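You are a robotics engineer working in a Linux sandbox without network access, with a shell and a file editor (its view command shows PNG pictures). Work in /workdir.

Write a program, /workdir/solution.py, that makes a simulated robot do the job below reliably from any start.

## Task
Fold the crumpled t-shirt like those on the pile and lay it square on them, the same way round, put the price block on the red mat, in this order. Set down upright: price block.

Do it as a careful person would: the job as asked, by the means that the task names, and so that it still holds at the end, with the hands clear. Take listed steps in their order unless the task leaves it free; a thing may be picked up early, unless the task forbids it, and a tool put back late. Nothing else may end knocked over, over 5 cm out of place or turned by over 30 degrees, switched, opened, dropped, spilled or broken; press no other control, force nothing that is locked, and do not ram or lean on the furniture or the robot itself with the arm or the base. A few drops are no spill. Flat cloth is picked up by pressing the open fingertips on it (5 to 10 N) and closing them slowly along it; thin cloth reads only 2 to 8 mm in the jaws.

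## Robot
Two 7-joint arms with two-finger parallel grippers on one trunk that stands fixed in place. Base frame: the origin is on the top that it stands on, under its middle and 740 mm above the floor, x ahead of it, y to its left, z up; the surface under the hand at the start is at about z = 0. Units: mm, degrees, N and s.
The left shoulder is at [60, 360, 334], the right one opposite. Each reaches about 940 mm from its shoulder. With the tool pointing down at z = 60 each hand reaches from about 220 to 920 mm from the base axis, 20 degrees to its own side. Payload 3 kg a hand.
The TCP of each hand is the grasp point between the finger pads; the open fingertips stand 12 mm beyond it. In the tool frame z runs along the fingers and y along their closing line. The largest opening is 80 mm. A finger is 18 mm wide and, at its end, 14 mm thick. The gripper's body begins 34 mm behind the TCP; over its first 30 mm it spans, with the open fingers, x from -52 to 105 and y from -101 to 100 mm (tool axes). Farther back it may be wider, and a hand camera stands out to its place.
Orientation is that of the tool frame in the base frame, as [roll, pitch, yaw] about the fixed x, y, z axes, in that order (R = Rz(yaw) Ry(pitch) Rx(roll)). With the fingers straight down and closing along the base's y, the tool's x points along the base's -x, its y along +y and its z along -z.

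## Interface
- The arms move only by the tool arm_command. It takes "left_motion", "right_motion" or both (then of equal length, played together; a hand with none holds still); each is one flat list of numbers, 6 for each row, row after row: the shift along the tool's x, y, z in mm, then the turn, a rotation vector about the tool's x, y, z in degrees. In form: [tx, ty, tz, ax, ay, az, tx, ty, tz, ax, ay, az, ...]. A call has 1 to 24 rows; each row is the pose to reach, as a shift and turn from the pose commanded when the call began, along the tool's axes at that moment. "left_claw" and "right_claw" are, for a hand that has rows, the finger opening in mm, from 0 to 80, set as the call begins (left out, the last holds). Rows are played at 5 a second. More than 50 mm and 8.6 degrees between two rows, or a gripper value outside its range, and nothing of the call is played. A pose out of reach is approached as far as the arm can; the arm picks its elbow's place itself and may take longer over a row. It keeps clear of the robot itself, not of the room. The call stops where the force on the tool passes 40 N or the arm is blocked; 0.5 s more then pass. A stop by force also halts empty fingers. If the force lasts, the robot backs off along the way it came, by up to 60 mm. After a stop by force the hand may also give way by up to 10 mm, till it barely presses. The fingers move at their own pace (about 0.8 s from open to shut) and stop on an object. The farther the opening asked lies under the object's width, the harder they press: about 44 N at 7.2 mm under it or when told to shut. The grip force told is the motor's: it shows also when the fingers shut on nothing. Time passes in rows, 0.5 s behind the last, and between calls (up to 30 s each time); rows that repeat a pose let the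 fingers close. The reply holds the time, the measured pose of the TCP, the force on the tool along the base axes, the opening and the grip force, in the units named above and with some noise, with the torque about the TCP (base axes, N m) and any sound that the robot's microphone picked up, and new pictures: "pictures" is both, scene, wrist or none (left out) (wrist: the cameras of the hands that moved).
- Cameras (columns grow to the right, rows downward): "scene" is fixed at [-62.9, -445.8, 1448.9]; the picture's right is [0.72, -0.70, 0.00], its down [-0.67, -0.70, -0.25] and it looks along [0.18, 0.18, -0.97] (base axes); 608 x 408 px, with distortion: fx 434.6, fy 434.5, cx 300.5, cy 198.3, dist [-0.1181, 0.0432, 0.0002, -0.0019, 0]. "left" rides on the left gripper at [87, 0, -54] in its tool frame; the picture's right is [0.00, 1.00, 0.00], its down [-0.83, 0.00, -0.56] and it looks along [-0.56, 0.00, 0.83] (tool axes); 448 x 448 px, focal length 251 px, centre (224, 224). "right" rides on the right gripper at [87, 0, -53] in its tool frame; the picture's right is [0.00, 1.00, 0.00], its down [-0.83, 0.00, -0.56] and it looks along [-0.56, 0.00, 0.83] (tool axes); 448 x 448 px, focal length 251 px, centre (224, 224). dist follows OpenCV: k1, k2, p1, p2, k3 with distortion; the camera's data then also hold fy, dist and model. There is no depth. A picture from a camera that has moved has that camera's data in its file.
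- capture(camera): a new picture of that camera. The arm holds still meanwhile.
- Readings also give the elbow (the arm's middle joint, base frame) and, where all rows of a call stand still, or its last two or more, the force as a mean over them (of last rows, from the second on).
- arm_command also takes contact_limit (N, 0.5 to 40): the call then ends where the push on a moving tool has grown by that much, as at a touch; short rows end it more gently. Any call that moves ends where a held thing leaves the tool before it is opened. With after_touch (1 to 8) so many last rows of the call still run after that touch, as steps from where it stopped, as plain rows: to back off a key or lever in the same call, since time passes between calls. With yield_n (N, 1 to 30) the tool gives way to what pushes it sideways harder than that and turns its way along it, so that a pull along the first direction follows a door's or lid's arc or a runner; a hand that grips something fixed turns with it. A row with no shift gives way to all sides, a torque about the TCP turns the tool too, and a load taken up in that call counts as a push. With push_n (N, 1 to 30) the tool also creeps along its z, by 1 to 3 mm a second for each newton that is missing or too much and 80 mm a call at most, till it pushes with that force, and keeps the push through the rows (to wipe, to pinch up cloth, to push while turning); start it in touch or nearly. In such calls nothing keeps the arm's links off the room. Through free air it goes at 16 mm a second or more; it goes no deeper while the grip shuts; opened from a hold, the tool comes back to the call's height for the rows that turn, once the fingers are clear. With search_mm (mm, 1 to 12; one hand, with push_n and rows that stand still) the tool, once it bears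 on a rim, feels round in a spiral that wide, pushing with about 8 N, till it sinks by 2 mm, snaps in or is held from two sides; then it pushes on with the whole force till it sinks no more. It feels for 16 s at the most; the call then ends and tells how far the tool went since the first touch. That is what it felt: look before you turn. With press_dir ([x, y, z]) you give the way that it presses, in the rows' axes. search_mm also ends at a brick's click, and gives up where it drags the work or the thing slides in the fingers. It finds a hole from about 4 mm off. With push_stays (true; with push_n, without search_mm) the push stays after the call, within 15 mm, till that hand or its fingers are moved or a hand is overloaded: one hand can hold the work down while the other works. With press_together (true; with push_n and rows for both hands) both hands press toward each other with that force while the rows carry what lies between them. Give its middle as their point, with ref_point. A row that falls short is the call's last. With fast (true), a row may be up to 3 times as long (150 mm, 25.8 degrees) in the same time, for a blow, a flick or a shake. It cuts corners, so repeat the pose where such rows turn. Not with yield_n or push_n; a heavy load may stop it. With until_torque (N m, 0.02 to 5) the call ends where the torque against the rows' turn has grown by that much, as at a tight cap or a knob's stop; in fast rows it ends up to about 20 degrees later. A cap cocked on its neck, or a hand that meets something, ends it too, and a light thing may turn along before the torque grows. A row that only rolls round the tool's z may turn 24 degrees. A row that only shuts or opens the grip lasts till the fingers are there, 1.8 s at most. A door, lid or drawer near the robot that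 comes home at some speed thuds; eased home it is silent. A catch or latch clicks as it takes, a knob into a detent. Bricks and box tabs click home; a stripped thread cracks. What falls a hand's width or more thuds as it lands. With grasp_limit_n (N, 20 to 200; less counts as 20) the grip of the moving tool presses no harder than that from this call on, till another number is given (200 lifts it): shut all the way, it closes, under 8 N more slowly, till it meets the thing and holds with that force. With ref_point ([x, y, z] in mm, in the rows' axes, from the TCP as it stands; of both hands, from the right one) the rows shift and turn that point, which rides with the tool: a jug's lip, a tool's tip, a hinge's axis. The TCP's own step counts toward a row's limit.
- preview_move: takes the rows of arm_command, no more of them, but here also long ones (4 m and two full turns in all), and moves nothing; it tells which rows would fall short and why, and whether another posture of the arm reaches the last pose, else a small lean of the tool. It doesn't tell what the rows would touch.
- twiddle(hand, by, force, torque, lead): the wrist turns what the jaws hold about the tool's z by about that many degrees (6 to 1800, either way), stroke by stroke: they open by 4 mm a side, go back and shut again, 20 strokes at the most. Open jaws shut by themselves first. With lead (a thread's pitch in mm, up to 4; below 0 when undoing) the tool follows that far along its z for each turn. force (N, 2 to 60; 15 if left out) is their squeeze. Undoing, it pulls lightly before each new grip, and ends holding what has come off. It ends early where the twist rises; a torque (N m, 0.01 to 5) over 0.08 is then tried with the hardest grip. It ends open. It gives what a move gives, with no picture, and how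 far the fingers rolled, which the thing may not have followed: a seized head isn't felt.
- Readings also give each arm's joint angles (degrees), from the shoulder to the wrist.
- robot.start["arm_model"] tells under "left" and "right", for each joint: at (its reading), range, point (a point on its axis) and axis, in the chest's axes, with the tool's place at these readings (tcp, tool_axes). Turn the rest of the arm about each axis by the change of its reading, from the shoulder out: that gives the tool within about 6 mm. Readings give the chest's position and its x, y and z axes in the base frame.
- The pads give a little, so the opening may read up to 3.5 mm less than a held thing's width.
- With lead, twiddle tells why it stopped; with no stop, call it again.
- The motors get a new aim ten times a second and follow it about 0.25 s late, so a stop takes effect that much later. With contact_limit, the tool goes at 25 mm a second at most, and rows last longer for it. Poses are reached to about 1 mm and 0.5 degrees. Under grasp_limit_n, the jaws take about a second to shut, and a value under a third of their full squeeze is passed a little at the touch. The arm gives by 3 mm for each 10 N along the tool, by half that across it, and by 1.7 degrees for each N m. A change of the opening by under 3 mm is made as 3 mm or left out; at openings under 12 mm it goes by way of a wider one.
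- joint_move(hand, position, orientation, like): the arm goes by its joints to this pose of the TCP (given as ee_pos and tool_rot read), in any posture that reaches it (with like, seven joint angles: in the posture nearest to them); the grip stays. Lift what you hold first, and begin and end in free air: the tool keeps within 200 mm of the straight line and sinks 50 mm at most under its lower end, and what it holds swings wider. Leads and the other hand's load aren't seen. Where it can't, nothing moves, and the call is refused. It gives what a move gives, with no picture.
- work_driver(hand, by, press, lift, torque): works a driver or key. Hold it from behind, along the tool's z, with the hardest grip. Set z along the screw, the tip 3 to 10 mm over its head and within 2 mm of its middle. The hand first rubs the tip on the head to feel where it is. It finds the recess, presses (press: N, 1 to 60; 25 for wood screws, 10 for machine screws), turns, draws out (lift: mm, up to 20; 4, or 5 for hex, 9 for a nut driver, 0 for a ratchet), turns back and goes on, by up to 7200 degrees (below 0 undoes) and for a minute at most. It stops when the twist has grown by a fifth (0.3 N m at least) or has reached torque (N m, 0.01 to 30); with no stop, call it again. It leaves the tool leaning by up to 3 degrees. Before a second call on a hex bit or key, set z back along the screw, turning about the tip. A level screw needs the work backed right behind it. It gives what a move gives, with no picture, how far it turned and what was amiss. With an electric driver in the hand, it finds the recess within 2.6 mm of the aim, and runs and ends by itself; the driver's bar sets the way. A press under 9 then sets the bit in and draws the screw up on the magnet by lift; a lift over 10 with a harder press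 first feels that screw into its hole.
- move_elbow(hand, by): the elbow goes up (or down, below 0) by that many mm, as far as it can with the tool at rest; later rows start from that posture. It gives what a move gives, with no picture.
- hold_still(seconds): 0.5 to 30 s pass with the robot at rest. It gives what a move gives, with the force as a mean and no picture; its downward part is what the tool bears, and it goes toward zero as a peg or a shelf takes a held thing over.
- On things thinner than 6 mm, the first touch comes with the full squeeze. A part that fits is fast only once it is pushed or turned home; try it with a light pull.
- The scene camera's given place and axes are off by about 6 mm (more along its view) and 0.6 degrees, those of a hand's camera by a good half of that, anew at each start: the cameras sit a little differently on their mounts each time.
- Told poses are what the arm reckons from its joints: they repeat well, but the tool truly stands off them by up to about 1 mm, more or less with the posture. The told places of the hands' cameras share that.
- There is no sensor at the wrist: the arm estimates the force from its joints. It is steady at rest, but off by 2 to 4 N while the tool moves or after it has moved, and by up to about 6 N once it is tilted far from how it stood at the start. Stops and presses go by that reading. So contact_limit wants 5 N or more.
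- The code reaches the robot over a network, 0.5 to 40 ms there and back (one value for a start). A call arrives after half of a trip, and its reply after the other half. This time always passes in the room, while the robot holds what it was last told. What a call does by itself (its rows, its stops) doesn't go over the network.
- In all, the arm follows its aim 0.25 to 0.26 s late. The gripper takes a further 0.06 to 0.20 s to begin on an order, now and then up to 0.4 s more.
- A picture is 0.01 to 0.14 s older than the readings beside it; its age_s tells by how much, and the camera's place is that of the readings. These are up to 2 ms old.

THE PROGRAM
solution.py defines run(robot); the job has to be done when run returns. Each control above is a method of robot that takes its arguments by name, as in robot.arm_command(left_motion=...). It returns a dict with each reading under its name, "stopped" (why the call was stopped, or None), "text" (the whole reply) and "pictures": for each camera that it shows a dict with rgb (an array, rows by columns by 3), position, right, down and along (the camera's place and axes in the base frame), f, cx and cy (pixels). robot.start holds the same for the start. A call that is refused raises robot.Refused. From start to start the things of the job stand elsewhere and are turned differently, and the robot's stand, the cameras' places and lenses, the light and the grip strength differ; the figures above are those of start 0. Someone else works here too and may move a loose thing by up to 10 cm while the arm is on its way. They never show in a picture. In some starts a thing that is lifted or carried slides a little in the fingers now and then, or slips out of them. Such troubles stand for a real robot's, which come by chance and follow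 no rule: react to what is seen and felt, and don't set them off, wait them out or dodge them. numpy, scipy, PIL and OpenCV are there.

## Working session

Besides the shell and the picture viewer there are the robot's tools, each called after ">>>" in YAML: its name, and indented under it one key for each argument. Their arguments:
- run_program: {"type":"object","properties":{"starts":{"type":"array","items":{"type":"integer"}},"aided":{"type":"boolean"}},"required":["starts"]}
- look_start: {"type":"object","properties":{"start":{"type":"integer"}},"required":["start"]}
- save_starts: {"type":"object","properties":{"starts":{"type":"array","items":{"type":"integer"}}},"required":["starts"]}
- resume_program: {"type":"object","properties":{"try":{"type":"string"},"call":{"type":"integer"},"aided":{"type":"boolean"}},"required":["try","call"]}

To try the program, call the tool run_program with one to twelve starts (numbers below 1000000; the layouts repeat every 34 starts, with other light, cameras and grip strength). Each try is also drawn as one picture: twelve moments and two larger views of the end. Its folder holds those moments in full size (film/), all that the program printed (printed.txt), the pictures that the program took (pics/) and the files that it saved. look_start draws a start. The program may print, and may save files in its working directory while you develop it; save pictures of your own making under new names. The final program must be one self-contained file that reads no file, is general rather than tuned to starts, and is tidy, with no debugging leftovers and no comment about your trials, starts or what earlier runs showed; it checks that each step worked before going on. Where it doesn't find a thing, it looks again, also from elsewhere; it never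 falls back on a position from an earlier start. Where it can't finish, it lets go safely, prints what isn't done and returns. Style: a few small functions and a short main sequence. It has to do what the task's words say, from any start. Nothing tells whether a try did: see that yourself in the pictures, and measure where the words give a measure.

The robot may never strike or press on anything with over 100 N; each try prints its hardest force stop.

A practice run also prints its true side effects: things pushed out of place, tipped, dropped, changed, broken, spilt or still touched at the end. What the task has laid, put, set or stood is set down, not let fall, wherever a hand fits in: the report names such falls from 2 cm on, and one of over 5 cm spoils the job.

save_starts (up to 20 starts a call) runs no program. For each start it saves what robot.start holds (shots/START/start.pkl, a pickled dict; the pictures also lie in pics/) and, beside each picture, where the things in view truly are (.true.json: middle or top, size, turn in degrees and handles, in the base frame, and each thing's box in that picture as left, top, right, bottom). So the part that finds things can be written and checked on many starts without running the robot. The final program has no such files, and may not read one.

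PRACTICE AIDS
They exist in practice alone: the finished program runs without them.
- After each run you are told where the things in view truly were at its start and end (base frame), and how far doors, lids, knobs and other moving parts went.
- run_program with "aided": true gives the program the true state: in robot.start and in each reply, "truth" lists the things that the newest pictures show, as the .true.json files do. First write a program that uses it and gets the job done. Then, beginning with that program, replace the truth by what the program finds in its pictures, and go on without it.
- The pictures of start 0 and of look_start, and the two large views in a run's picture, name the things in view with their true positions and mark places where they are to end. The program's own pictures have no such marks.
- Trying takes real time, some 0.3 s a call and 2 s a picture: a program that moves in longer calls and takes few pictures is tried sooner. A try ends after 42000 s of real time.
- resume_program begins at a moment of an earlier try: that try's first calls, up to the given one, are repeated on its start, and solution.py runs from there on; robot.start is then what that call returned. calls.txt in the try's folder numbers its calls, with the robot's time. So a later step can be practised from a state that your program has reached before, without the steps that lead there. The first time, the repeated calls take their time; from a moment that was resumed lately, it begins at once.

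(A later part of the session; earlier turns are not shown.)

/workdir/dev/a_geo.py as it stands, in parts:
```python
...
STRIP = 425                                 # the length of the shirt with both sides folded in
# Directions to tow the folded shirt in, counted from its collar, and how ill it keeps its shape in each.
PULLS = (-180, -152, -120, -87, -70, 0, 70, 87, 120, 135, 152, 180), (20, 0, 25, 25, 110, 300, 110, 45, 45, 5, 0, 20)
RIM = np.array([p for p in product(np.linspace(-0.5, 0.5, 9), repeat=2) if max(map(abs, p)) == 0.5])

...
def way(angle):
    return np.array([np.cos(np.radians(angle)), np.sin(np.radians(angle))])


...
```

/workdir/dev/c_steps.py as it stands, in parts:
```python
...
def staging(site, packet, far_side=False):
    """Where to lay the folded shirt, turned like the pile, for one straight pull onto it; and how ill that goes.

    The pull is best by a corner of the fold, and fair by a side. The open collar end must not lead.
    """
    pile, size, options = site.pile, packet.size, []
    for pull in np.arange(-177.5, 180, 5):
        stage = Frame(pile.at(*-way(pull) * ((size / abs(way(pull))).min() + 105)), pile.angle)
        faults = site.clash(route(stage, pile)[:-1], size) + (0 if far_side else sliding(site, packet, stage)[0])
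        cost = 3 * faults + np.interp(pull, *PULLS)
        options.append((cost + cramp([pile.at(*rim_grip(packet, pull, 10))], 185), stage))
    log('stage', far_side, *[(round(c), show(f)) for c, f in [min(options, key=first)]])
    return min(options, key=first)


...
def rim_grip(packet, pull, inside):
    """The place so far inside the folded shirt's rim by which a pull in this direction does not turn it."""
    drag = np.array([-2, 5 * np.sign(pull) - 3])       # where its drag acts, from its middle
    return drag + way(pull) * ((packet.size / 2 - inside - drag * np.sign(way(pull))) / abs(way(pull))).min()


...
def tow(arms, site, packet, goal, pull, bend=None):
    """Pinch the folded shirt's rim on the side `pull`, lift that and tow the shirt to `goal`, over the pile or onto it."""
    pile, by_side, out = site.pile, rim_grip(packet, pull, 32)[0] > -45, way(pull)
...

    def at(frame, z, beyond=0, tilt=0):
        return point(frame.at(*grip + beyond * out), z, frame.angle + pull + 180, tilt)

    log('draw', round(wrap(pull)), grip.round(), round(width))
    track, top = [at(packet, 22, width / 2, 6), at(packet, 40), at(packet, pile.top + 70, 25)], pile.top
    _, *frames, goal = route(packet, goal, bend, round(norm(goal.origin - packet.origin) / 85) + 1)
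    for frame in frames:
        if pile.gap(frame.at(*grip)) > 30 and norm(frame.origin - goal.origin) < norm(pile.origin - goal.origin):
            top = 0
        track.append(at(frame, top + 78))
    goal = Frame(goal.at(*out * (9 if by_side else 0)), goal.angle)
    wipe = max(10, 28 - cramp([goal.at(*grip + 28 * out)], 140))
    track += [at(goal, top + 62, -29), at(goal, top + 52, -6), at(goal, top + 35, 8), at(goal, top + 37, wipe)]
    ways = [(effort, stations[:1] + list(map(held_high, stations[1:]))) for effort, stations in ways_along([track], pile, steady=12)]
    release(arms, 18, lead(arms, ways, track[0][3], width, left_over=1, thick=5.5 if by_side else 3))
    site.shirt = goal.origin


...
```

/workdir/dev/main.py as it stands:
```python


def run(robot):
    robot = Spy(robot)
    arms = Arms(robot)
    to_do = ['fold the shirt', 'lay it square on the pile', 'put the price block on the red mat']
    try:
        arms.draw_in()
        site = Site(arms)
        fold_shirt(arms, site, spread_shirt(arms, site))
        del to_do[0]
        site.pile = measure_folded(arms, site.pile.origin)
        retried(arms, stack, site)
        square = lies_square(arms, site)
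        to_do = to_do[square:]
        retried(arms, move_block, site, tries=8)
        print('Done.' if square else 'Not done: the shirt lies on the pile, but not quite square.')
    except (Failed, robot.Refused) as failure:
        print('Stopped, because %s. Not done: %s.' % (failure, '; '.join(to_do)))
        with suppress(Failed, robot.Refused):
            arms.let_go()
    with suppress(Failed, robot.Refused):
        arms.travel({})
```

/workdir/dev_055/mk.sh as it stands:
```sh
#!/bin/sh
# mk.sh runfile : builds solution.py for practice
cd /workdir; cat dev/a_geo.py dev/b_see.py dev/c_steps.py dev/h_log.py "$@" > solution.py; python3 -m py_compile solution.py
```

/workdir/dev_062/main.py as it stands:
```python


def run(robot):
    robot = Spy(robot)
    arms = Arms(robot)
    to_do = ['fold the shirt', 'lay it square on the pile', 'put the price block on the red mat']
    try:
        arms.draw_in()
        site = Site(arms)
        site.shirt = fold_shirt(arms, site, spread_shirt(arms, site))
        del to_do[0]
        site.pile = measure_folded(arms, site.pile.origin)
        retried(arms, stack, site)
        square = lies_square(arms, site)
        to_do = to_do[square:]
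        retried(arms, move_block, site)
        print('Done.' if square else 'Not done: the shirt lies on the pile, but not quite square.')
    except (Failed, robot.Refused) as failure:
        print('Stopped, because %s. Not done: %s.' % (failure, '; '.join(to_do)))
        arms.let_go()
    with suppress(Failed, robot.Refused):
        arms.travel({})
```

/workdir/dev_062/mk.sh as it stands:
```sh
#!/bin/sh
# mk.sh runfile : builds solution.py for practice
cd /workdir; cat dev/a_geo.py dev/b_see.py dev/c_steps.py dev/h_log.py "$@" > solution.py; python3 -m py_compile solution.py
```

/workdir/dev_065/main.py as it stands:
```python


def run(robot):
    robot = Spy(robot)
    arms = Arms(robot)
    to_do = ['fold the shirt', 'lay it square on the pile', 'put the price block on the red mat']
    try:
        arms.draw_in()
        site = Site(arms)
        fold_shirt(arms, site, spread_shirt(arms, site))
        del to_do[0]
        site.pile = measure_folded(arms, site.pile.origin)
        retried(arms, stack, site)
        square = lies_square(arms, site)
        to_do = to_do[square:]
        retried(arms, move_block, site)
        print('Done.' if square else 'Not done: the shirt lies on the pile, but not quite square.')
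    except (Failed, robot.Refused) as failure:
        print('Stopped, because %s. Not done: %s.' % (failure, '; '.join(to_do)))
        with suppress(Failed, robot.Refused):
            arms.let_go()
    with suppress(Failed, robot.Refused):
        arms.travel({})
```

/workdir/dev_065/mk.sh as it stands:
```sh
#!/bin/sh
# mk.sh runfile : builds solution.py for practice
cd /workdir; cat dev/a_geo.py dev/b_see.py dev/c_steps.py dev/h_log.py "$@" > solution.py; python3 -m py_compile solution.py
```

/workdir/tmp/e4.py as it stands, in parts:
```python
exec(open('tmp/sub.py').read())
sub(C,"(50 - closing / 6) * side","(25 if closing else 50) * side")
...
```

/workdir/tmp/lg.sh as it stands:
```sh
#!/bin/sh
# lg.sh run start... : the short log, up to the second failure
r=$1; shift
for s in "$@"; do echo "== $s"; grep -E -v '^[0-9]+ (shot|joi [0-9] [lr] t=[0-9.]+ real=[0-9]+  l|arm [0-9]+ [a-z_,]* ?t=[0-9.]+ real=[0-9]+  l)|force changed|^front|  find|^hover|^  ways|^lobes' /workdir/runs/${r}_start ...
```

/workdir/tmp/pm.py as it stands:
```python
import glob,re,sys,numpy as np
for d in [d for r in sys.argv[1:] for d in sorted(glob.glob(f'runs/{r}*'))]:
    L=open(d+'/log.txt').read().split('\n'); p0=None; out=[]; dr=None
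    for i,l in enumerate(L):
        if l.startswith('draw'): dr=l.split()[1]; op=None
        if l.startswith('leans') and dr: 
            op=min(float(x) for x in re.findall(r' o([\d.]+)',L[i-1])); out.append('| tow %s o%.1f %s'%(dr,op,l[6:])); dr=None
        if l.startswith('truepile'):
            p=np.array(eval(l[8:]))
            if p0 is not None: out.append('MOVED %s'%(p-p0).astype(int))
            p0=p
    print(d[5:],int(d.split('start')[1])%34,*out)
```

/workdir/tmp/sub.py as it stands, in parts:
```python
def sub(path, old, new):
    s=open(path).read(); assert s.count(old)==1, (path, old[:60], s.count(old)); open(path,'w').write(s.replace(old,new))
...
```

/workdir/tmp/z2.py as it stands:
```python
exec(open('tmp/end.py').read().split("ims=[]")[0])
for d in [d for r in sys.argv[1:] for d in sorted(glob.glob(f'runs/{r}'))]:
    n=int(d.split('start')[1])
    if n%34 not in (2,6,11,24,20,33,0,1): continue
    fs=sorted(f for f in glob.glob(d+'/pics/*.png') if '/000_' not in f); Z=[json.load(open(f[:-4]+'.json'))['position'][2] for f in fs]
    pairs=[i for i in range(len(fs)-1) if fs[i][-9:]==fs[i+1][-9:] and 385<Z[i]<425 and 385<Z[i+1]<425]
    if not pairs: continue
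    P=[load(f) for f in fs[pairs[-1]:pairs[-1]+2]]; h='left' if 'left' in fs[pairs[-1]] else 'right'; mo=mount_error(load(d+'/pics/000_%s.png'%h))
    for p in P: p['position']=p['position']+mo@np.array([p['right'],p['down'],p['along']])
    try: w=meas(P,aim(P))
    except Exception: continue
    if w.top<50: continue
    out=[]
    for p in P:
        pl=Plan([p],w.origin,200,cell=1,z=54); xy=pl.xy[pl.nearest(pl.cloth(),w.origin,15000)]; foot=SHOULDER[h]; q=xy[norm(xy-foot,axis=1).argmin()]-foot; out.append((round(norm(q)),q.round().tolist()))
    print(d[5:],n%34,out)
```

```bash
cd /workdir; sed -i "s/land=np.array(re.findall(r'-?\\\\d+',l),float)/land=np.array(re.findall(r'-?\\\\d+',l),float)[:2]/" tmp/land2.py; grep -h '^landing' runs/055_start15[37]/log.txt runs/062_start17*/log.txt; python3 tmp/land2.py 055 062 063 064 066 071
```

```text
landing [0 0] [-1. -3.]
landing [0 0] [3. 1.]
landing [0 0]
landing [0 0]
landing [0 0]
pull lean open along across turn turn0 s t run start L
 -178   -17     5     0     6     3     1     0    -6    66   299    27
 -167   -31     6     0     8    -6     1     1    -8    71   324    18
 -153   -15     6     3    -4     0     1    -4     2    63   205     1
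 -152   -13     6     1   -10     4     0    -6     8    55   165    29
 -152    -6     8     2   -11     5     1    -6     9    64   242     4
 -147   -26     8     2   -17     8    -0   -11    13    71   312     6
 -147   -22     6     4    -5     0     2    -6     2    55   162    26
 -142   -22     7    -2    -8     2     0    -4     7    55   181    11
 -143   -22     7     6   -12     7    -2   -12     6    71   317    11
 -147   -19     7     3   -16     4    -0   -12    12    71   321    15
 -142   -18     7     2    -1     2    -0    -2    -1    71   322    16
 -137   -11     5     2    -6     2    -0    -6     3    55   166    30
 -106   -24     7     9     2    -3     0    -1    -9    55   158    22
 -111   -12     7     0     8    -7     2     8    -3    64   241     3
 -107    -1     8     4     3    -6     2     2    -5    71   320    14
 -107     0     6     6    -1     0     1    -3    -5    55   155    19
 -102     1     6     3     4    -2    -0     3    -4    63   216    12
 -102     1     8    -2    11    -4    -0    11    -0    64   250    12
 -102     1     9     5     0    -3    -0    -1    -5    66   284    12
  -97     2     7     8     3     2    -0     2    -8    63   214    10
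 -102     5     8     9    -3    -1    -1    -5    -8    55   161    25
 -102     6     9     1     6    -4     1     5    -2    71   331    25
  -92    31     7     1     7     5    -0     7    -1    62   202    32
  -93    31     7    -0     6    -1     0     6    -0    63   236    32
  -92    31    10     5    -2     1     2    -2    -5    66   304    32
  -93    32     8    -2     6    -7     0     6     2    64   270    32
  -88     0     7     9    -3     3     0    -3    -9    64   261    23
  -83     5     8     4    -1     1     1    -1    -4    71   329    23
  -87    16     7     0     2    -1     2     2    -0    66   281     9
  -87    28     6     0    -5    -1     1    -5    -1    63   237    33
  -88    29     6     2     2     2     1     2    -2    62   203    33
  -88    29     7     1     4    -5    -1     4    -1    64   271    33
  -87    29     6     3     2     2    -1     2    -3    66   305    33
  -88    29     7    -3     5    -3    -0     5     3    71   339    33
  -87    33     6   -22    -3     9    -1    -4    22    64   243     5
  -88    34     9    -0    -1     0    -1    -1    -0    66   277     5
  -77     5     7    -4    -2     3     0    -3     3    63   227    23
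  -68    25     7    -2    -1     2    -1    -1     2    55   157    21
  -77    26     9    10    -6     8    -2    -4   -11    62   175     5
  -78    27     3   -10     2    -4     0    -0    10    63   209     5
  -68    27     8     1    -3     6     1    -3    -2    63   225    21
  113   -37     6     1     1     6    -1    -2     1    55   167    31
  116   -38     6     0     3    -1     3    -3    -1    63   235    31
  116   -37     7     9    -6     2     7     1    11    66   303    31
  116   -36     8     0     1     5     3    -1    -1    71   337    31
  137   -43     4     0     7    -3     4    -5    -5    64   240     2
  132   -43     6     2     6    -3     4    -6    -2    66   274     2
  132   -42     5    -6    10    -3     1    -3   -11    62   172     2
  137   -31     6     2    12    -6     2   -10    -7    55   160    24
  132   -22     7    -8    11    -5     3    -3   -13    66   293    21
  132   -21     5    -9     4    -3    -0     3   -10    64   259    21
  132   -19     5    -4    11    -5     4    -5   -10    63   231    27
  131    -7     7    43    21     5     5   -44    19    63   206     2
  151   -32     5     1     6    -5     3    -4    -4    62   198    28
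  152   -32     8   -14    -4     3     3    14    -3    64   245     7
  152   -31     6    -4     2     0     1     2    -4    62   177     7
  153   -31     6    -3     4     1     2     1    -5    66   279     7
  152   -28     6     1     3    -2     0    -2    -3    62   194    24
  153   -28     7    -1     3     1    -1    -1    -3    71   334    28
  152   -27     6     2    -0     0     0    -2     1    66   296    24
  152   -26     6     1    13    -9     3    -7   -11    55   153    17
  153   -26     6     1     0     0     1    -1     0    66   289    17
  152   -26     6    -1    -5     2    -0     3     4    71   330    24
  158   -25     6    -2     3    -3     4     1    -4    62   187    17
  153   -13     7    12    10    -7     3   -15    -4    64   265    27
```

```bash
cd /workdir; python3 - <<'E'
exec(open('tmp/sub.py').read())
sub(A,'''# Directions to tow the folded shirt in, counted from its collar, and how ill it keeps its shape in each.
PULLS = (-180, -152, -120, -87, -70, 0, 70, 87, 120, 135, 152, 180), (20, 0, 25, 25, 110, 300, 110, 45, 45, 5, 0, 20)
''','''# Directions to tow the folded shirt in, counted from its collar; how ill it keeps its shape in each;
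# and how far to the left of its middle its drag then acts.
PULLS = (-180, -152, -140, -120, -87, -70, 0, 70, 87, 120, 135, 152, 180)
HARM = (20, 0, 9, 25, 25, 110, 300, 110, 45, 45, 5, 0, 20)
DRAG = (3, 12, 12, 2, -2, -2, 0, 2, 2, 0, -8, -3, 3)
''')
sub(C,"np.interp(pull, *PULLS)","np.interp(pull, PULLS, HARM)")
sub(C,"    drag = np.array([-2, 5 * np.sign(pull) - 3])       # where its drag acts, from its middle\n","    drag = np.interp(pull, PULLS, DRAG) * way(pull + 90)\n")
sub(C,'''    pile, by_side, out = site.pile, rim_grip(packet, pull, 32)[0] > -45, way(pull)
    grip = rim_grip(packet, pull, 54 if by_side else 32)
    width = min(norm(rim_grip(packet, pull, 0) - grip) + 18, 76 if by_side else 66)
''','''    pile, by_side, out = site.pile, abs(pull) < 123, way(pull)
    bite = np.interp(abs(pull), (93, 102), (54, 44)) if by_side else 32     # deeper at a side, to catch all the layers
    grip = rim_grip(packet, pull, bite)
    width = min(norm(rim_grip(packet, pull, 0) - grip) + 18, max(66, bite + 22))
''')
E
sh dev/mk.sh dev/main.py; python3 -c "print([374+l for l in (6,11,15,8,4,21,2,31,25,14,27,17)])"
```

```text
[380, 385, 389, 382, 378, 395, 376, 405, 399, 388, 401, 391]
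```

>>> run_program:
  starts: [380,385,389,382,378,395,376,405,399,388,401,391]
  aided: true

```text
start 380: the program ran to its end; ended at 340 s after 188 calls; force stops 0; side effects: none; picture: runs/072_start380/film.png
truly, at the start (base frame, mm): yellow t-shirt middle [210.0, -62.0, 28.0], its own corners (two of the hem, then the upper outer ends) [[150.0, -35.0, 2.0], [165.0, -126.0, 2.0], [191.0, -157.0, 1.0], [179.0, 26.0, 1.0]], the middle of its top edge [305.0, -98.0, 2.0], 21% lying open; price block middle [93.0, -698.0, 17.0], turned -29.0 degrees; red mat top [25.0, -575.0, 3.0], turned -90.0 degrees; folded yellow t-shirt middle [248.0, -493.0, 31.0], turned -85.0 degrees; folded yellow t-shirt middle [253.0, -481.0, 10.0], turned -88.0 degrees
truly, at the end (base frame, mm): yellow t-shirt middle [254.0, -500.0, 53.0], its own corners (two of the hem, then the upper outer ends) [[347.0, -456.0, 50.0], [348.0, -526.0, 53.0], [253.0, -497.0, 46.0], [255.0, -424.0, 50.0]], the middle of its top edge [364.0, -506.0, 49.0], 28% lying open; price block middle [25.0, -588.0, 20.0], turned -90.0 degrees; red mat top [25.0, -575.0, 3.0], turned -90.0 degrees
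Done.

start 385: the program ran to its end; ended at 333 s after 186 calls; force stops 0; side effects: none; picture: runs/072_start385/film.png
truly, at the start (base frame, mm): yellow t-shirt middle [213.0, -135.0, 28.0], its own corners (two of the hem, then the upper outer ends) [[155.0, -106.0, 2.0], [166.0, -197.0, 2.0], [191.0, -229.0, 1.0], [185.0, -46.0, 1.0]], the middle of its top edge [307.0, -174.0, 2.0], 21% lying open; price block middle [44.0, -687.0, 17.0], turned 74.0 degrees; red mat top [25.0, -575.0, 3.0], turned -90.0 degrees
truly, at the end (base frame, mm): yellow t-shirt middle [256.0, -503.0, 55.0], its own corners (two of the hem, then the upper outer ends) [[342.0, -470.0, 50.0], [352.0, -514.0, 51.0], [237.0, -523.0, 54.0], [263.0, -470.0, 51.0]], the middle of its top edge [366.0, -497.0, 46.0], 26% lying open; price block middle [25.0, -576.0, 20.0], turned 90.0 degrees; red mat top [25.0, -575.0, 3.0], turned -90.0 degrees
Done.

start 389: the program ran to its end; ended at 338 s after 190 calls; force stops 0; side effects: none; picture: runs/072_start389/film.png
truly, at the start (base frame, mm): yellow t-shirt middle [206.0, -46.0, 28.0], its own corners (two of the hem, then the upper outer ends) [[142.0, -32.0, 2.0], [177.0, -117.0, 2.0], [209.0, -142.0, 1.0], [156.0, 33.0, 1.0]], the middle of its top edge [307.0, -58.0, 2.0], 20% lying open; price block middle [-17.0, -713.0, 17.0], turned -150.0 degrees; red mat top [25.0, -575.0, 3.0], turned -90.0 degrees; folded yellow t-shirt middle [274.0, -512.0, 31.0], turned -77.0 degrees; folded yellow t-shirt middle [284.0, -500.0, 10.0], turned -79.0 degrees
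truly, at the end (base frame, mm): yellow t-shirt middle [264.0, -510.0, 53.0], its own corners (two of the hem, then the upper outer ends) [[341.0, -463.0, 51.0], [361.0, -524.0, 51.0], [262.0, -517.0, 47.0], [248.0, -401.0, 39.0]], the middle of its top edge [380.0, -497.0, 43.0], 29% lying open; price block middle [25.0, -574.0, 20.0], turned -90.0 degrees; red mat top [25.0, -575.0, 3.0], turned -90.0 degrees
Done.

start 382: the program ran to its end; ended at 330 s after 187 calls; force stops 0; side effects: none; picture: runs/072_start382/film.png
truly, at the start (base frame, mm): yellow t-shirt middle [238.0, -102.0, 28.0], its own corners (two of the hem, then the upper outer ends) [[173.0, -90.0, 2.0], [210.0, -174.0, 2.0], [243.0, -198.0, 1.0], [186.0, -24.0, 1.0]], the middle of its top edge [339.0, -113.0, 2.0], 20% lying open; price block middle [-21.0, -793.0, 17.0], turned -71.0 degrees; red mat top [25.0, -575.0, 3.0], turned -90.0 degrees; folded yellow t-shirt middle [279.0, -558.0, 31.0], turned -70.0 degrees; folded yellow t-shirt middle [287.0, -549.0, 10.0], turned -72.0 degrees
truly, at the end (base frame, mm): yellow t-shirt middle [269.0, -556.0, 53.0], its own corners (two of the hem, then the upper outer ends) [[344.0, -508.0, 51.0], [352.0, -550.0, 50.0], [281.0, -557.0, 48.0], [247.0, -463.0, 51.0]], the middle of its top edge [378.0, -524.0, 43.0], 28% lying open; price block middle [24.0, -575.0, 20.0], turned -90.0 degrees; red mat top [25.0, -575.0, 3.0], turned -90.0 degrees
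Done.

start 378: the program ran to its end; ended at 363 s after 212 calls; force stops 0; side effects: none; picture: runs/072_start378/film.png
truly, at the start (base frame, mm): yellow t-shirt middle [188.0, -71.0, 28.0], its own corners (two of the hem, then the upper outer ends) [[123.0, -59.0, 2.0], [161.0, -143.0, 2.0], [194.0, -167.0, 1.0], [136.0, 7.0, 1.0]], the middle of its top edge [289.0, -81.0, 2.0], 20% lying open; price block middle [10.0, -755.0, 17.0], turned 105.0 degrees; red mat top [25.0, -575.0, 3.0], turned -90.0 degrees; folded yellow t-shirt middle [250.0, -614.0, 31.0], turned -68.0 degrees; folded yellow t-shirt middle [258.0, -606.0, 10.0], turned -71.0 degrees
truly, at the end (base frame, mm): yellow t-shirt middle [245.0, -614.0, 53.0], its own corners (two of the hem, then the upper outer ends) [[314.0, -568.0, 55.0], [343.0, -616.0, 52.0], [248.0, -590.0, 46.0], [236.0, -522.0, 51.0]], the middle of its top edge [357.0, -591.0, 42.0], 28% lying open; price block middle [26.0, -576.0, 20.0], turned 60.0 degrees; red mat top [25.0, -575.0, 3.0], turned -90.0 degrees
Done.

start 395: the program ran to its end; ended at 389 s after 216 calls; force stops 0; side effects: none; picture: runs/072_start395/film.png
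truly, at the start (base frame, mm): yellow t-shirt middle [286.0, -9.0, 28.0], its own corners (two of the hem, then the upper outer ends) [[351.0, -22.0, 2.0], [314.0, 63.0, 2.0], [282.0, 87.0, 1.0], [337.0, -87.0, 1.0]], the middle of its top edge [185.0, 2.0, 2.0], 20% lying open; price block middle [392.0, 667.0, 17.0], turned -30.0 degrees; red mat top [425.0, 525.0, 3.0], turned 90.0 degrees; folded yellow t-shirt middle [185.0, 596.0, 31.0], turned 96.0 degrees; folded yellow t-shirt middle [173.0, 588.0, 10.0], turned 93.0 degrees
truly, at the end (base frame, mm): yellow t-shirt middle [189.0, 610.0, 51.0], its own corners (two of the hem, then the upper outer ends) [[81.0, 578.0, 52.0], [94.0, 664.0, 52.0], [154.0, 602.0, 46.0], [195.0, 545.0, 61.0]], the middle of its top edge [86.0, 601.0, 49.0], 29% lying open; price block middle [424.0, 510.0, 20.0], turned -90.0 degrees; red mat top [425.0, 525.0, 3.0], turned 90.0 degrees
Done.

start 376: the program ran to its end; ended at 406 s after 220 calls; force stops 0; side effects: none; picture: runs/072_start376/film.png
truly, at the start (base frame, mm): yellow t-shirt middle [143.0, 95.0, 28.0], its own corners (two of the hem, then the upper outer ends) [[208.0, 103.0, 2.0], [148.0, 172.0, 2.0], [109.0, 186.0, 1.0], [215.0, 36.0, 1.0]], the middle of its top edge [43.0, 75.0, 2.0], 21% lying open; price block middle [381.0, 768.0, 17.0], turned 27.0 degrees; red mat top [375.0, 575.0, 3.0], turned 90.0 degrees; folded yellow t-shirt middle [60.0, 572.0, 31.0], turned 77.0 degrees; folded yellow t-shirt middle [51.0, 573.0, 10.0], turned 74.0 degrees
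truly, at the end (base frame, mm): yellow t-shirt middle [66.0, 561.0, 53.0], its own corners (two of the hem, then the upper outer ends) [[-22.0, 543.0, 51.0], [-15.0, 631.0, 51.0], [63.0, 580.0, 51.0], [49.0, 485.0, 55.0]], the middle of its top edge [-44.0, 576.0, 45.0], 29% lying open; price block middle [374.0, 575.0, 20.0], turned 90.0 degrees; red mat top [375.0, 575.0, 3.0], turned 90.0 degrees
Done.

start 405: the program ran to its end; ended at 412 s after 220 calls; force stops 0; side effects: none; picture: runs/072_start405/film.png
truly, at the start (base frame, mm): yellow t-shirt middle [182.0, 112.0, 28.0], its own corners (two of the hem, then the upper outer ends) [[242.0, 85.0, 2.0], [226.0, 176.0, 2.0], [199.0, 207.0, 1.0], [215.0, 24.0, 1.0]], the middle of its top edge [86.0, 145.0, 2.0], 20% lying open; price block middle [352.0, 732.0, 17.0], turned -16.0 degrees; red mat top [375.0, 575.0, 3.0], turned 90.0 degrees
truly, at the end (base frame, mm): yellow t-shirt middle [78.0, 586.0, 55.0], its own corners (two of the hem, then the upper outer ends) [[-5.0, 530.0, 56.0], [-18.0, 596.0, 50.0], [67.0, 629.0, 52.0], [120.0, 529.0, 57.0]], the middle of its top edge [-17.0, 545.0, 51.0], 27% lying open; price block middle [373.0, 571.0, 20.0], turned -90.0 degrees; red mat top [375.0, 575.0, 3.0], turned 90.0 degrees
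Done.

start 399: the program ran to its end; ended at 387 s after 211 calls; force stops 0; side effects: none; picture: runs/072_start399/film.png
truly, at the start (base frame, mm): yellow t-shirt middle [299.0, -268.0, 28.0], its own corners (two of the hem, then the upper outer ends) [[362.0, -285.0, 2.0], [333.0, -198.0, 2.0], [302.0, -171.0, 1.0], [344.0, -350.0, 1.0]], the middle of its top edge [199.0, -248.0, 2.0], 20% lying open; price block middle [368.0, 365.0, 17.0], turned -135.0 degrees; red mat top [425.0, 225.0, 3.0], turned 90.0 degrees
truly, at the end (base frame, mm): yellow t-shirt middle [215.0, 148.0, 54.0], its own corners (two of the hem, then the upper outer ends) [[139.0, 102.0, 51.0], [131.0, 161.0, 52.0], [200.0, 116.0, 48.0], [187.0, 157.0, 51.0]], the middle of its top edge [104.0, 139.0, 43.0], 28% lying open; price block middle [426.0, 239.0, 20.0], turned -90.0 degrees; red mat top [425.0, 225.0, 3.0], turned 90.0 degrees
Done.

start 388: the program ran to its end; ended at 324 s after 186 calls; force stops 0; side effects: none; picture: runs/072_start388/film.png
truly, at the start (base frame, mm): yellow t-shirt middle [204.0, -81.0, 28.0], its own corners (two of the hem, then the upper outer ends) [[138.0, -74.0, 2.0], [182.0, -155.0, 2.0], [217.0, -176.0, 1.0], [146.0, -7.0, 1.0]], the middle of its top edge [305.0, -83.0, 2.0], 20% lying open; price block middle [116.0, -693.0, 17.0], turned 145.0 degrees; red mat top [25.0, -575.0, 3.0], turned -90.0 degrees
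truly, at the end (base frame, mm): yellow t-shirt middle [346.0, -544.0, 55.0], its own corners (two of the hem, then the upper outer ends) [[453.0, -534.0, 52.0], [426.0, -590.0, 51.0], [354.0, -553.0, 46.0], [348.0, -482.0, 52.0]], the middle of its top edge [442.0, -590.0, 48.0], 27% lying open; price block middle [27.0, -573.0, 20.0], turned 90.0 degrees; red mat top [25.0, -575.0, 3.0], turned -90.0 degrees
Done.

start 401: the program ran to its end; ended at 421 s after 228 calls; force stops 0; side effects: none; picture: runs/072_start401/film.png
truly, at the start (base frame, mm): yellow t-shirt middle [168.0, 60.0, 28.0], its own corners (two of the hem, then the upper outer ends) [[224.0, 27.0, 2.0], [218.0, 119.0, 2.0], [195.0, 152.0, 1.0], [190.0, -31.0, 1.0]], the middle of its top edge [76.0, 104.0, 2.0], 21% lying open; price block middle [345.0, 818.0, 17.0], turned -127.0 degrees; red mat top [325.0, 575.0, 3.0], turned 90.0 degrees; folded yellow t-shirt middle [127.0, 640.0, 31.0], turned 101.0 degrees; folded yellow t-shirt middle [116.0, 628.0, 10.0], turned 99.0 degrees
truly, at the end (base frame, mm): yellow t-shirt middle [140.0, 634.0, 53.0], its own corners (two of the hem, then the upper outer ends) [[74.0, 584.0, 51.0], [54.0, 657.0, 51.0], [176.0, 735.0, 58.0], [174.0, 581.0, 56.0]], the middle of its top edge [17.0, 608.0, 43.0], 31% lying open; price block middle [326.0, 574.0, 20.0], turned -90.0 degrees; red mat top [325.0, 575.0, 3.0], turned 90.0 degrees
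Not done: the shirt lies on the pile, but not quite square.

start 391: the program ran to its end; ended at 417 s after 221 calls; force stops 0; side effects: none; picture: runs/072_start391/film.png
truly, at the start (base frame, mm): yellow t-shirt middle [266.0, 122.0, 28.0], its own corners (two of the hem, then the upper outer ends) [[332.0, 115.0, 2.0], [288.0, 196.0, 2.0], [253.0, 217.0, 1.0], [324.0, 49.0, 1.0]], the middle of its top edge [165.0, 124.0, 2.0], 20% lying open; price block middle [326.0, 787.0, 17.0], turned 147.0 degrees; red mat top [375.0, 575.0, 3.0], turned 90.0 degrees; folded yellow t-shirt middle [177.0, 593.0, 31.0], turned 58.0 degrees; folded yellow t-shirt middle [168.0, 590.0, 10.0], turned 55.0 degrees
truly, at the end (base frame, mm): yellow t-shirt middle [178.0, 583.0, 53.0], its own corners (two of the hem, then the upper outer ends) [[95.0, 610.0, 51.0], [125.0, 648.0, 50.0], [149.0, 571.0, 49.0], [117.0, 509.0, 49.0]], the middle of its top edge [83.0, 648.0, 43.0], 29% lying open; price block middle [374.0, 576.0, 20.0], turned 90.0 degrees; red mat top [375.0, 575.0, 3.0], turned 90.0 degrees
Done.
```

```bash
cd /workdir; python3 tmp/land2.py 072; python3 tmp/z2.py '072*'; python3 tmp/pm.py 072 | grep MOVED; python3 tmp/end.py 072 >/dev/null; N=3 W=200 sh tmp/lg.sh 072 401
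```

```text
pull lean open along across turn turn0 s t run start L
 -152   -26     7     3    -1     1     2    -3    -1    72   380     6
 -153    -9     8     3    -1    -1     1    -3     0    72   382     8
 -153    -5     8     0     3     0     2     1    -3    72   378     4
 -142   -21     8     1    -2     4     1    -2     1    72   385    11
 -141   -17     8    -0    -0     2    -1     0     0    72   389    15
 -108    -2     7     6     3    -2    -1     1    -6    72   388    14
 -102     6     7     8     2     0     0     0    -9    72   399    25
  117   -38     8    -1     0     1     2     0    -1    72   405    31
  132   -42     6     2    -4     6     2     1     4    72   376     2
  132   -23     2    -7     6    -4     2     0   -10    72   395    21
  132   -20     5     2    -3     2     4     1     3    72   401    27
  153   -26     7     2    -2    -1     2    -1     3    72   391    17
072_start376 2 [(105, [1.0, 105.0]), (105, [-10.0, 105.0])]
072_start380 6 [(100, [84.0, -55.0]), (103, [82.0, -63.0])]
072_start385 11 [(113, [90.0, -68.0]), (113, [90.0, -69.0])]
072_start376 2 | tow -152 o7.5 [26] MOVED [  -3    8 -345] | tow 132 o6.3 [-42]
072_start378 4 | tow -153 o7.5 [-5] MOVED [-5 -5 -1]
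072_start380 6 | tow -152 o6.6 [-26] MOVED [-5 -2 -2]
072_start388 14 | tow -108 o6.7 [-2] MOVED [-3 -7  0]
072_start391 17 | tow -152 o6.8 [25] | tow 153 o6.8 [-26] MOVED [ 2 -3  1]
072_start395 21 | tow -152 o6.6 [27] | tow 132 o2.3 [-23] MOVED [ 6 -9 -4]
072_start399 25 | tow -102 o7.0 [6] MOVED [-1  7  1]
072_start401 27 | tow -152 o6.0 [25] MOVED [-7  5  8] | tow 132 o4.8 [-20]
== 401
trueblock (345.0, 818.0, -37.0)
truepile (127.0, 640.0, -169.0)
folded [130. 640.] -168.7 224x184 top 36
site 417.0 [165. 59.] [58. 0.] 0.0 [[339.0, 821.0]] 
cuffs [7. 1.] [-10. -5.]
hem 316 0.973
flat [64. 1.] 1.5 317 0.987 377.0
 grip 42 -131 -85 34
 grip 320 -181 -85 58
leans 
aside [ 67. -119.] 1.5 [130. 315.]
 grip 42 105 46 47
 grip 320 146 46 62
leans 
aside [ 8. -166.] 0.0 [135. 320.]
strip [ 7. -169.] 0.5 435.0 422 38 80 w 184
strip [ 7. -169.] 0.5 435.0 413 38 -74 w 184
leans [-11, -10]
drift 74 16 w 200
folded [ 339. -147.] 177.0 220x199 top 22
peep 1 12 2
peep -1 -30 3
folded [130. 640.] -168.7 224x185 top 34
folded [ 339. -147.] 177.7 220x198 top 22
stage False (152, '[308. 374.] -168.7')
stage True (12, '[-171. 860.] -168.7')
cross (51, '[315. 290.] 258.1', '[ 60. 910.] 268.6', array([240., 550.]), -152)
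folded [316. 291.] -103.6 235x204 top 22
draw -152 [-86. -59.] 54
leans [25]
truepile (120.0, 645.0, -161.0)
folded [ 66. 908.] -91.8 238x210 top 24
folded [-158. 867.] -158.7 238x211 top 22
folded [-171. 862.] -164.7 242x208 top 21
landing [0 0]
draw 132 [-56. 72.] 61
leans [-20]
folded [123. 635.] -166.0 231x223 top 63
square [-104. -102.] [106. 109.]
trueblock (325.0, 574.0, 0.0)
trueblock (326.0, 574.0, 0.0)
on mat [-0. 0.]
```

View /workdir/tmp/v.jpg

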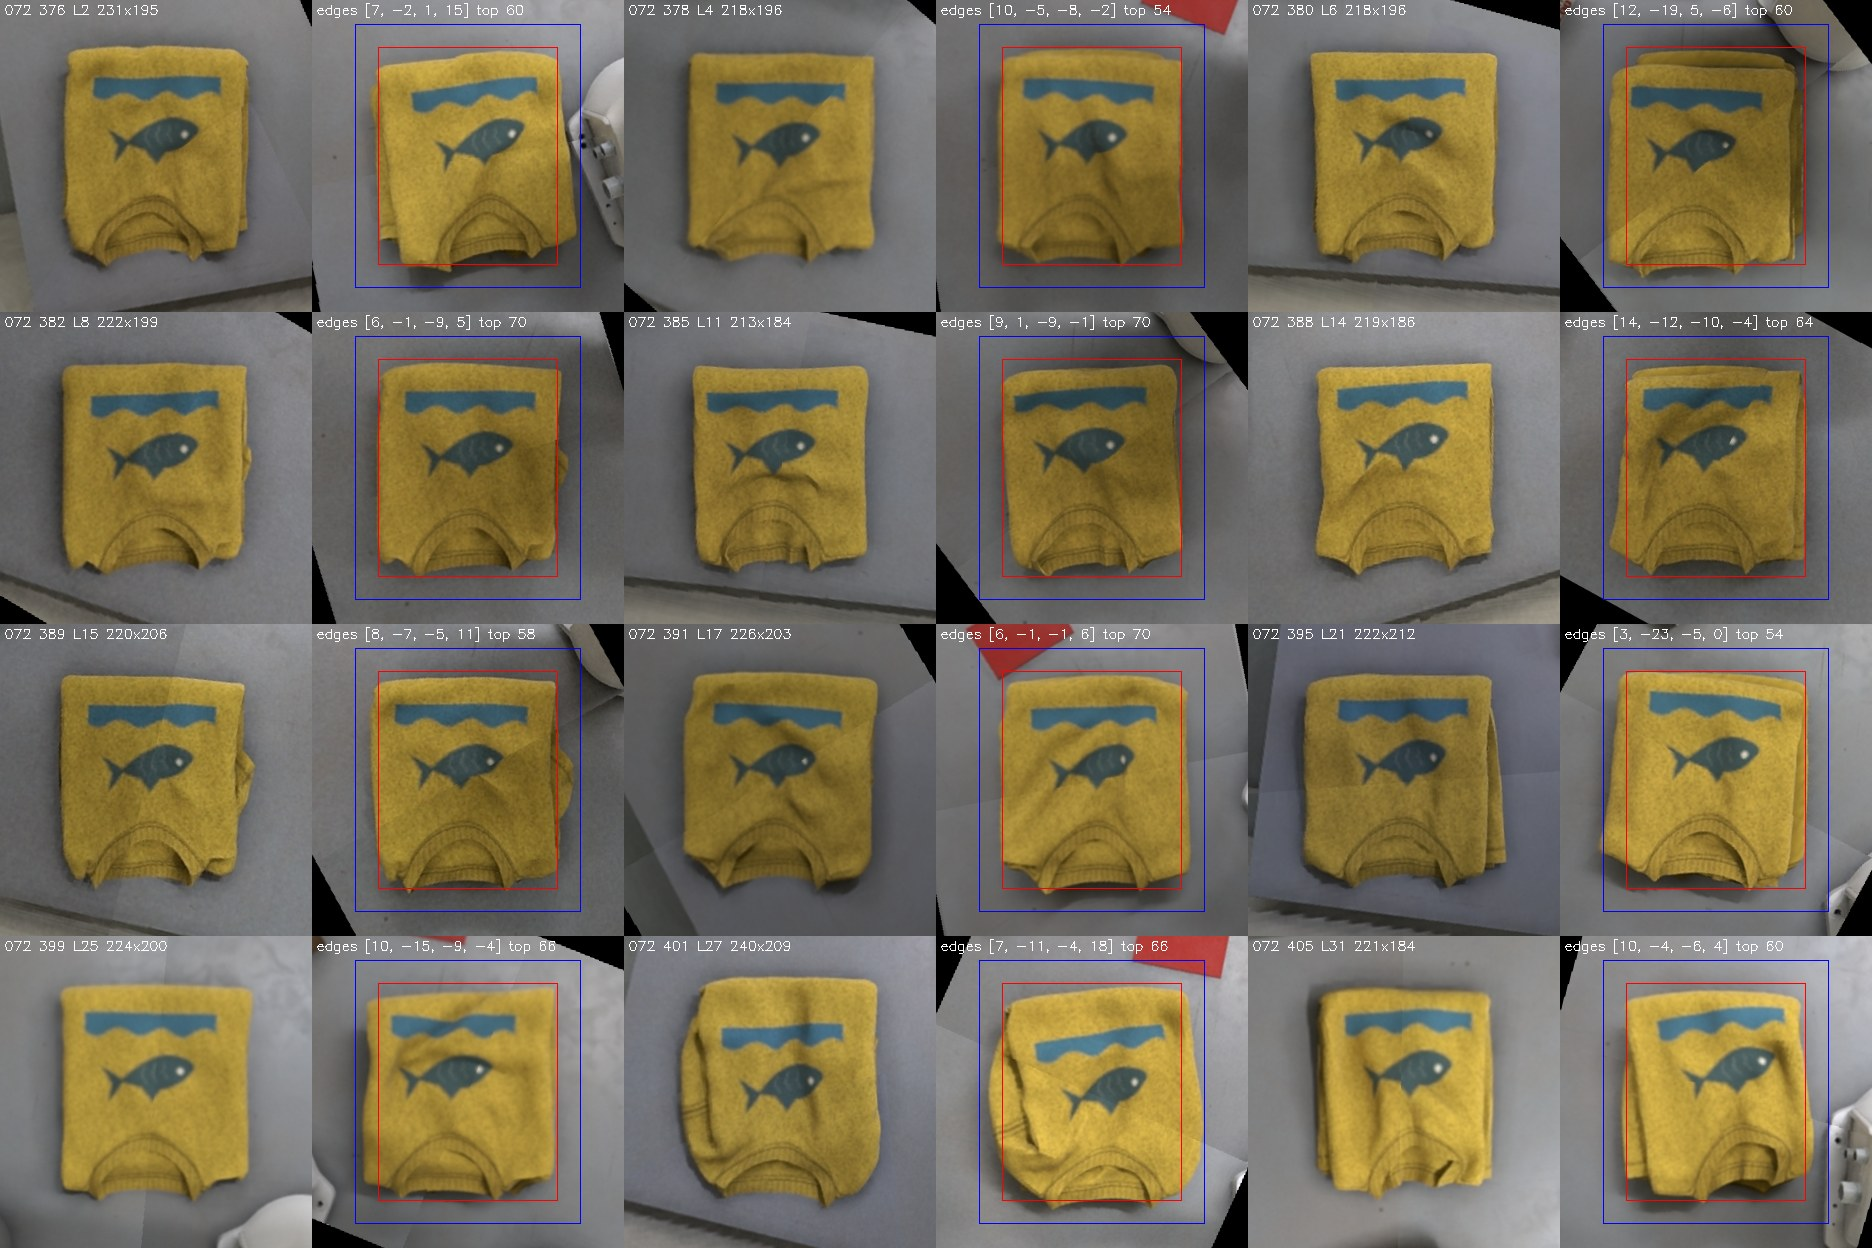

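```bash
cd /workdir; ls; ls dev tmp | head -100; wc -l dev/*.py solution.py
```

```text
__pycache__
dev
dev_023
dev_029
dev_031
dev_039
dev_043
dev_045
dev_046
dev_049
dev_050
dev_051
dev_052
dev_055
dev_062
dev_065
pics
runs
shots
solution.py
start0
tmp
dev:
a_geo.py
b_see.py
c_steps.py
final.py
h_log.py
kin.py
main.py
mk.sh
model.py
old
r0.py
r1.py
r10.py
r11.py
r12.py
r13.py
r2.py
r3.py
r4.py
r5.py
r6.py
r7.py
r7lib.py
r8.py
r9.py

tmp:
a.jpg
a1.jpg
a2.jpg
a_sw.py
blk.py
c1.py
c_keep.py
c_sw.py
case.py
case.sh
chk.py
clean.py
dr.py
dr2.py
e1.py
e2.py
e3.py
e4.py
end.py
fin.py
final_070.py
flat.py
foot.py
hf.py
hf2.py
hm.py
k1.py
k10.py
k11.py
k12.py
k13.py
k2.py
k3.py
k4.py
k5.py
k6.py
k7.py
k8.py
k9.py
l1.py
l2.py
land.py
land2.npy
land2.py
last.py
last.sh
lay.py
lg.sh
looks.py
m0.jpg
m1.jpg
m2.jpg
m2.py
mont.py
neck.py
o_036.txt
o_111516.txt
o_1827.txt
o_5927.txt
op.py
p1.py
pf.py
pin.py
pk.py
pm.py
raw.py
rays.py
rect.py
rv.py
s0.py
s1.py
s2.py
   408 dev/a_geo.py
   130 dev/b_see.py
   689 dev/c_steps.py
     7 dev/final.py
    51 dev/h_log.py
    38 dev/kin.py
    23 dev/main.py
     1 dev/model.py
    39 dev/r0.py
    26 dev/r1.py
    27 dev/r10.py
    18 dev/r11.py
    15 dev/r12.py
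    22 dev/r13.py
    28 dev/r2.py
    19 dev/r3.py
    11 dev/r4.py
     6 dev/r5.py
    32 dev/r6.py
     3 dev/r7.py
    41 dev/r7lib.py
    19 dev/r8.py
    19 dev/r9.py
  1301 solution.py
  2973 total
```

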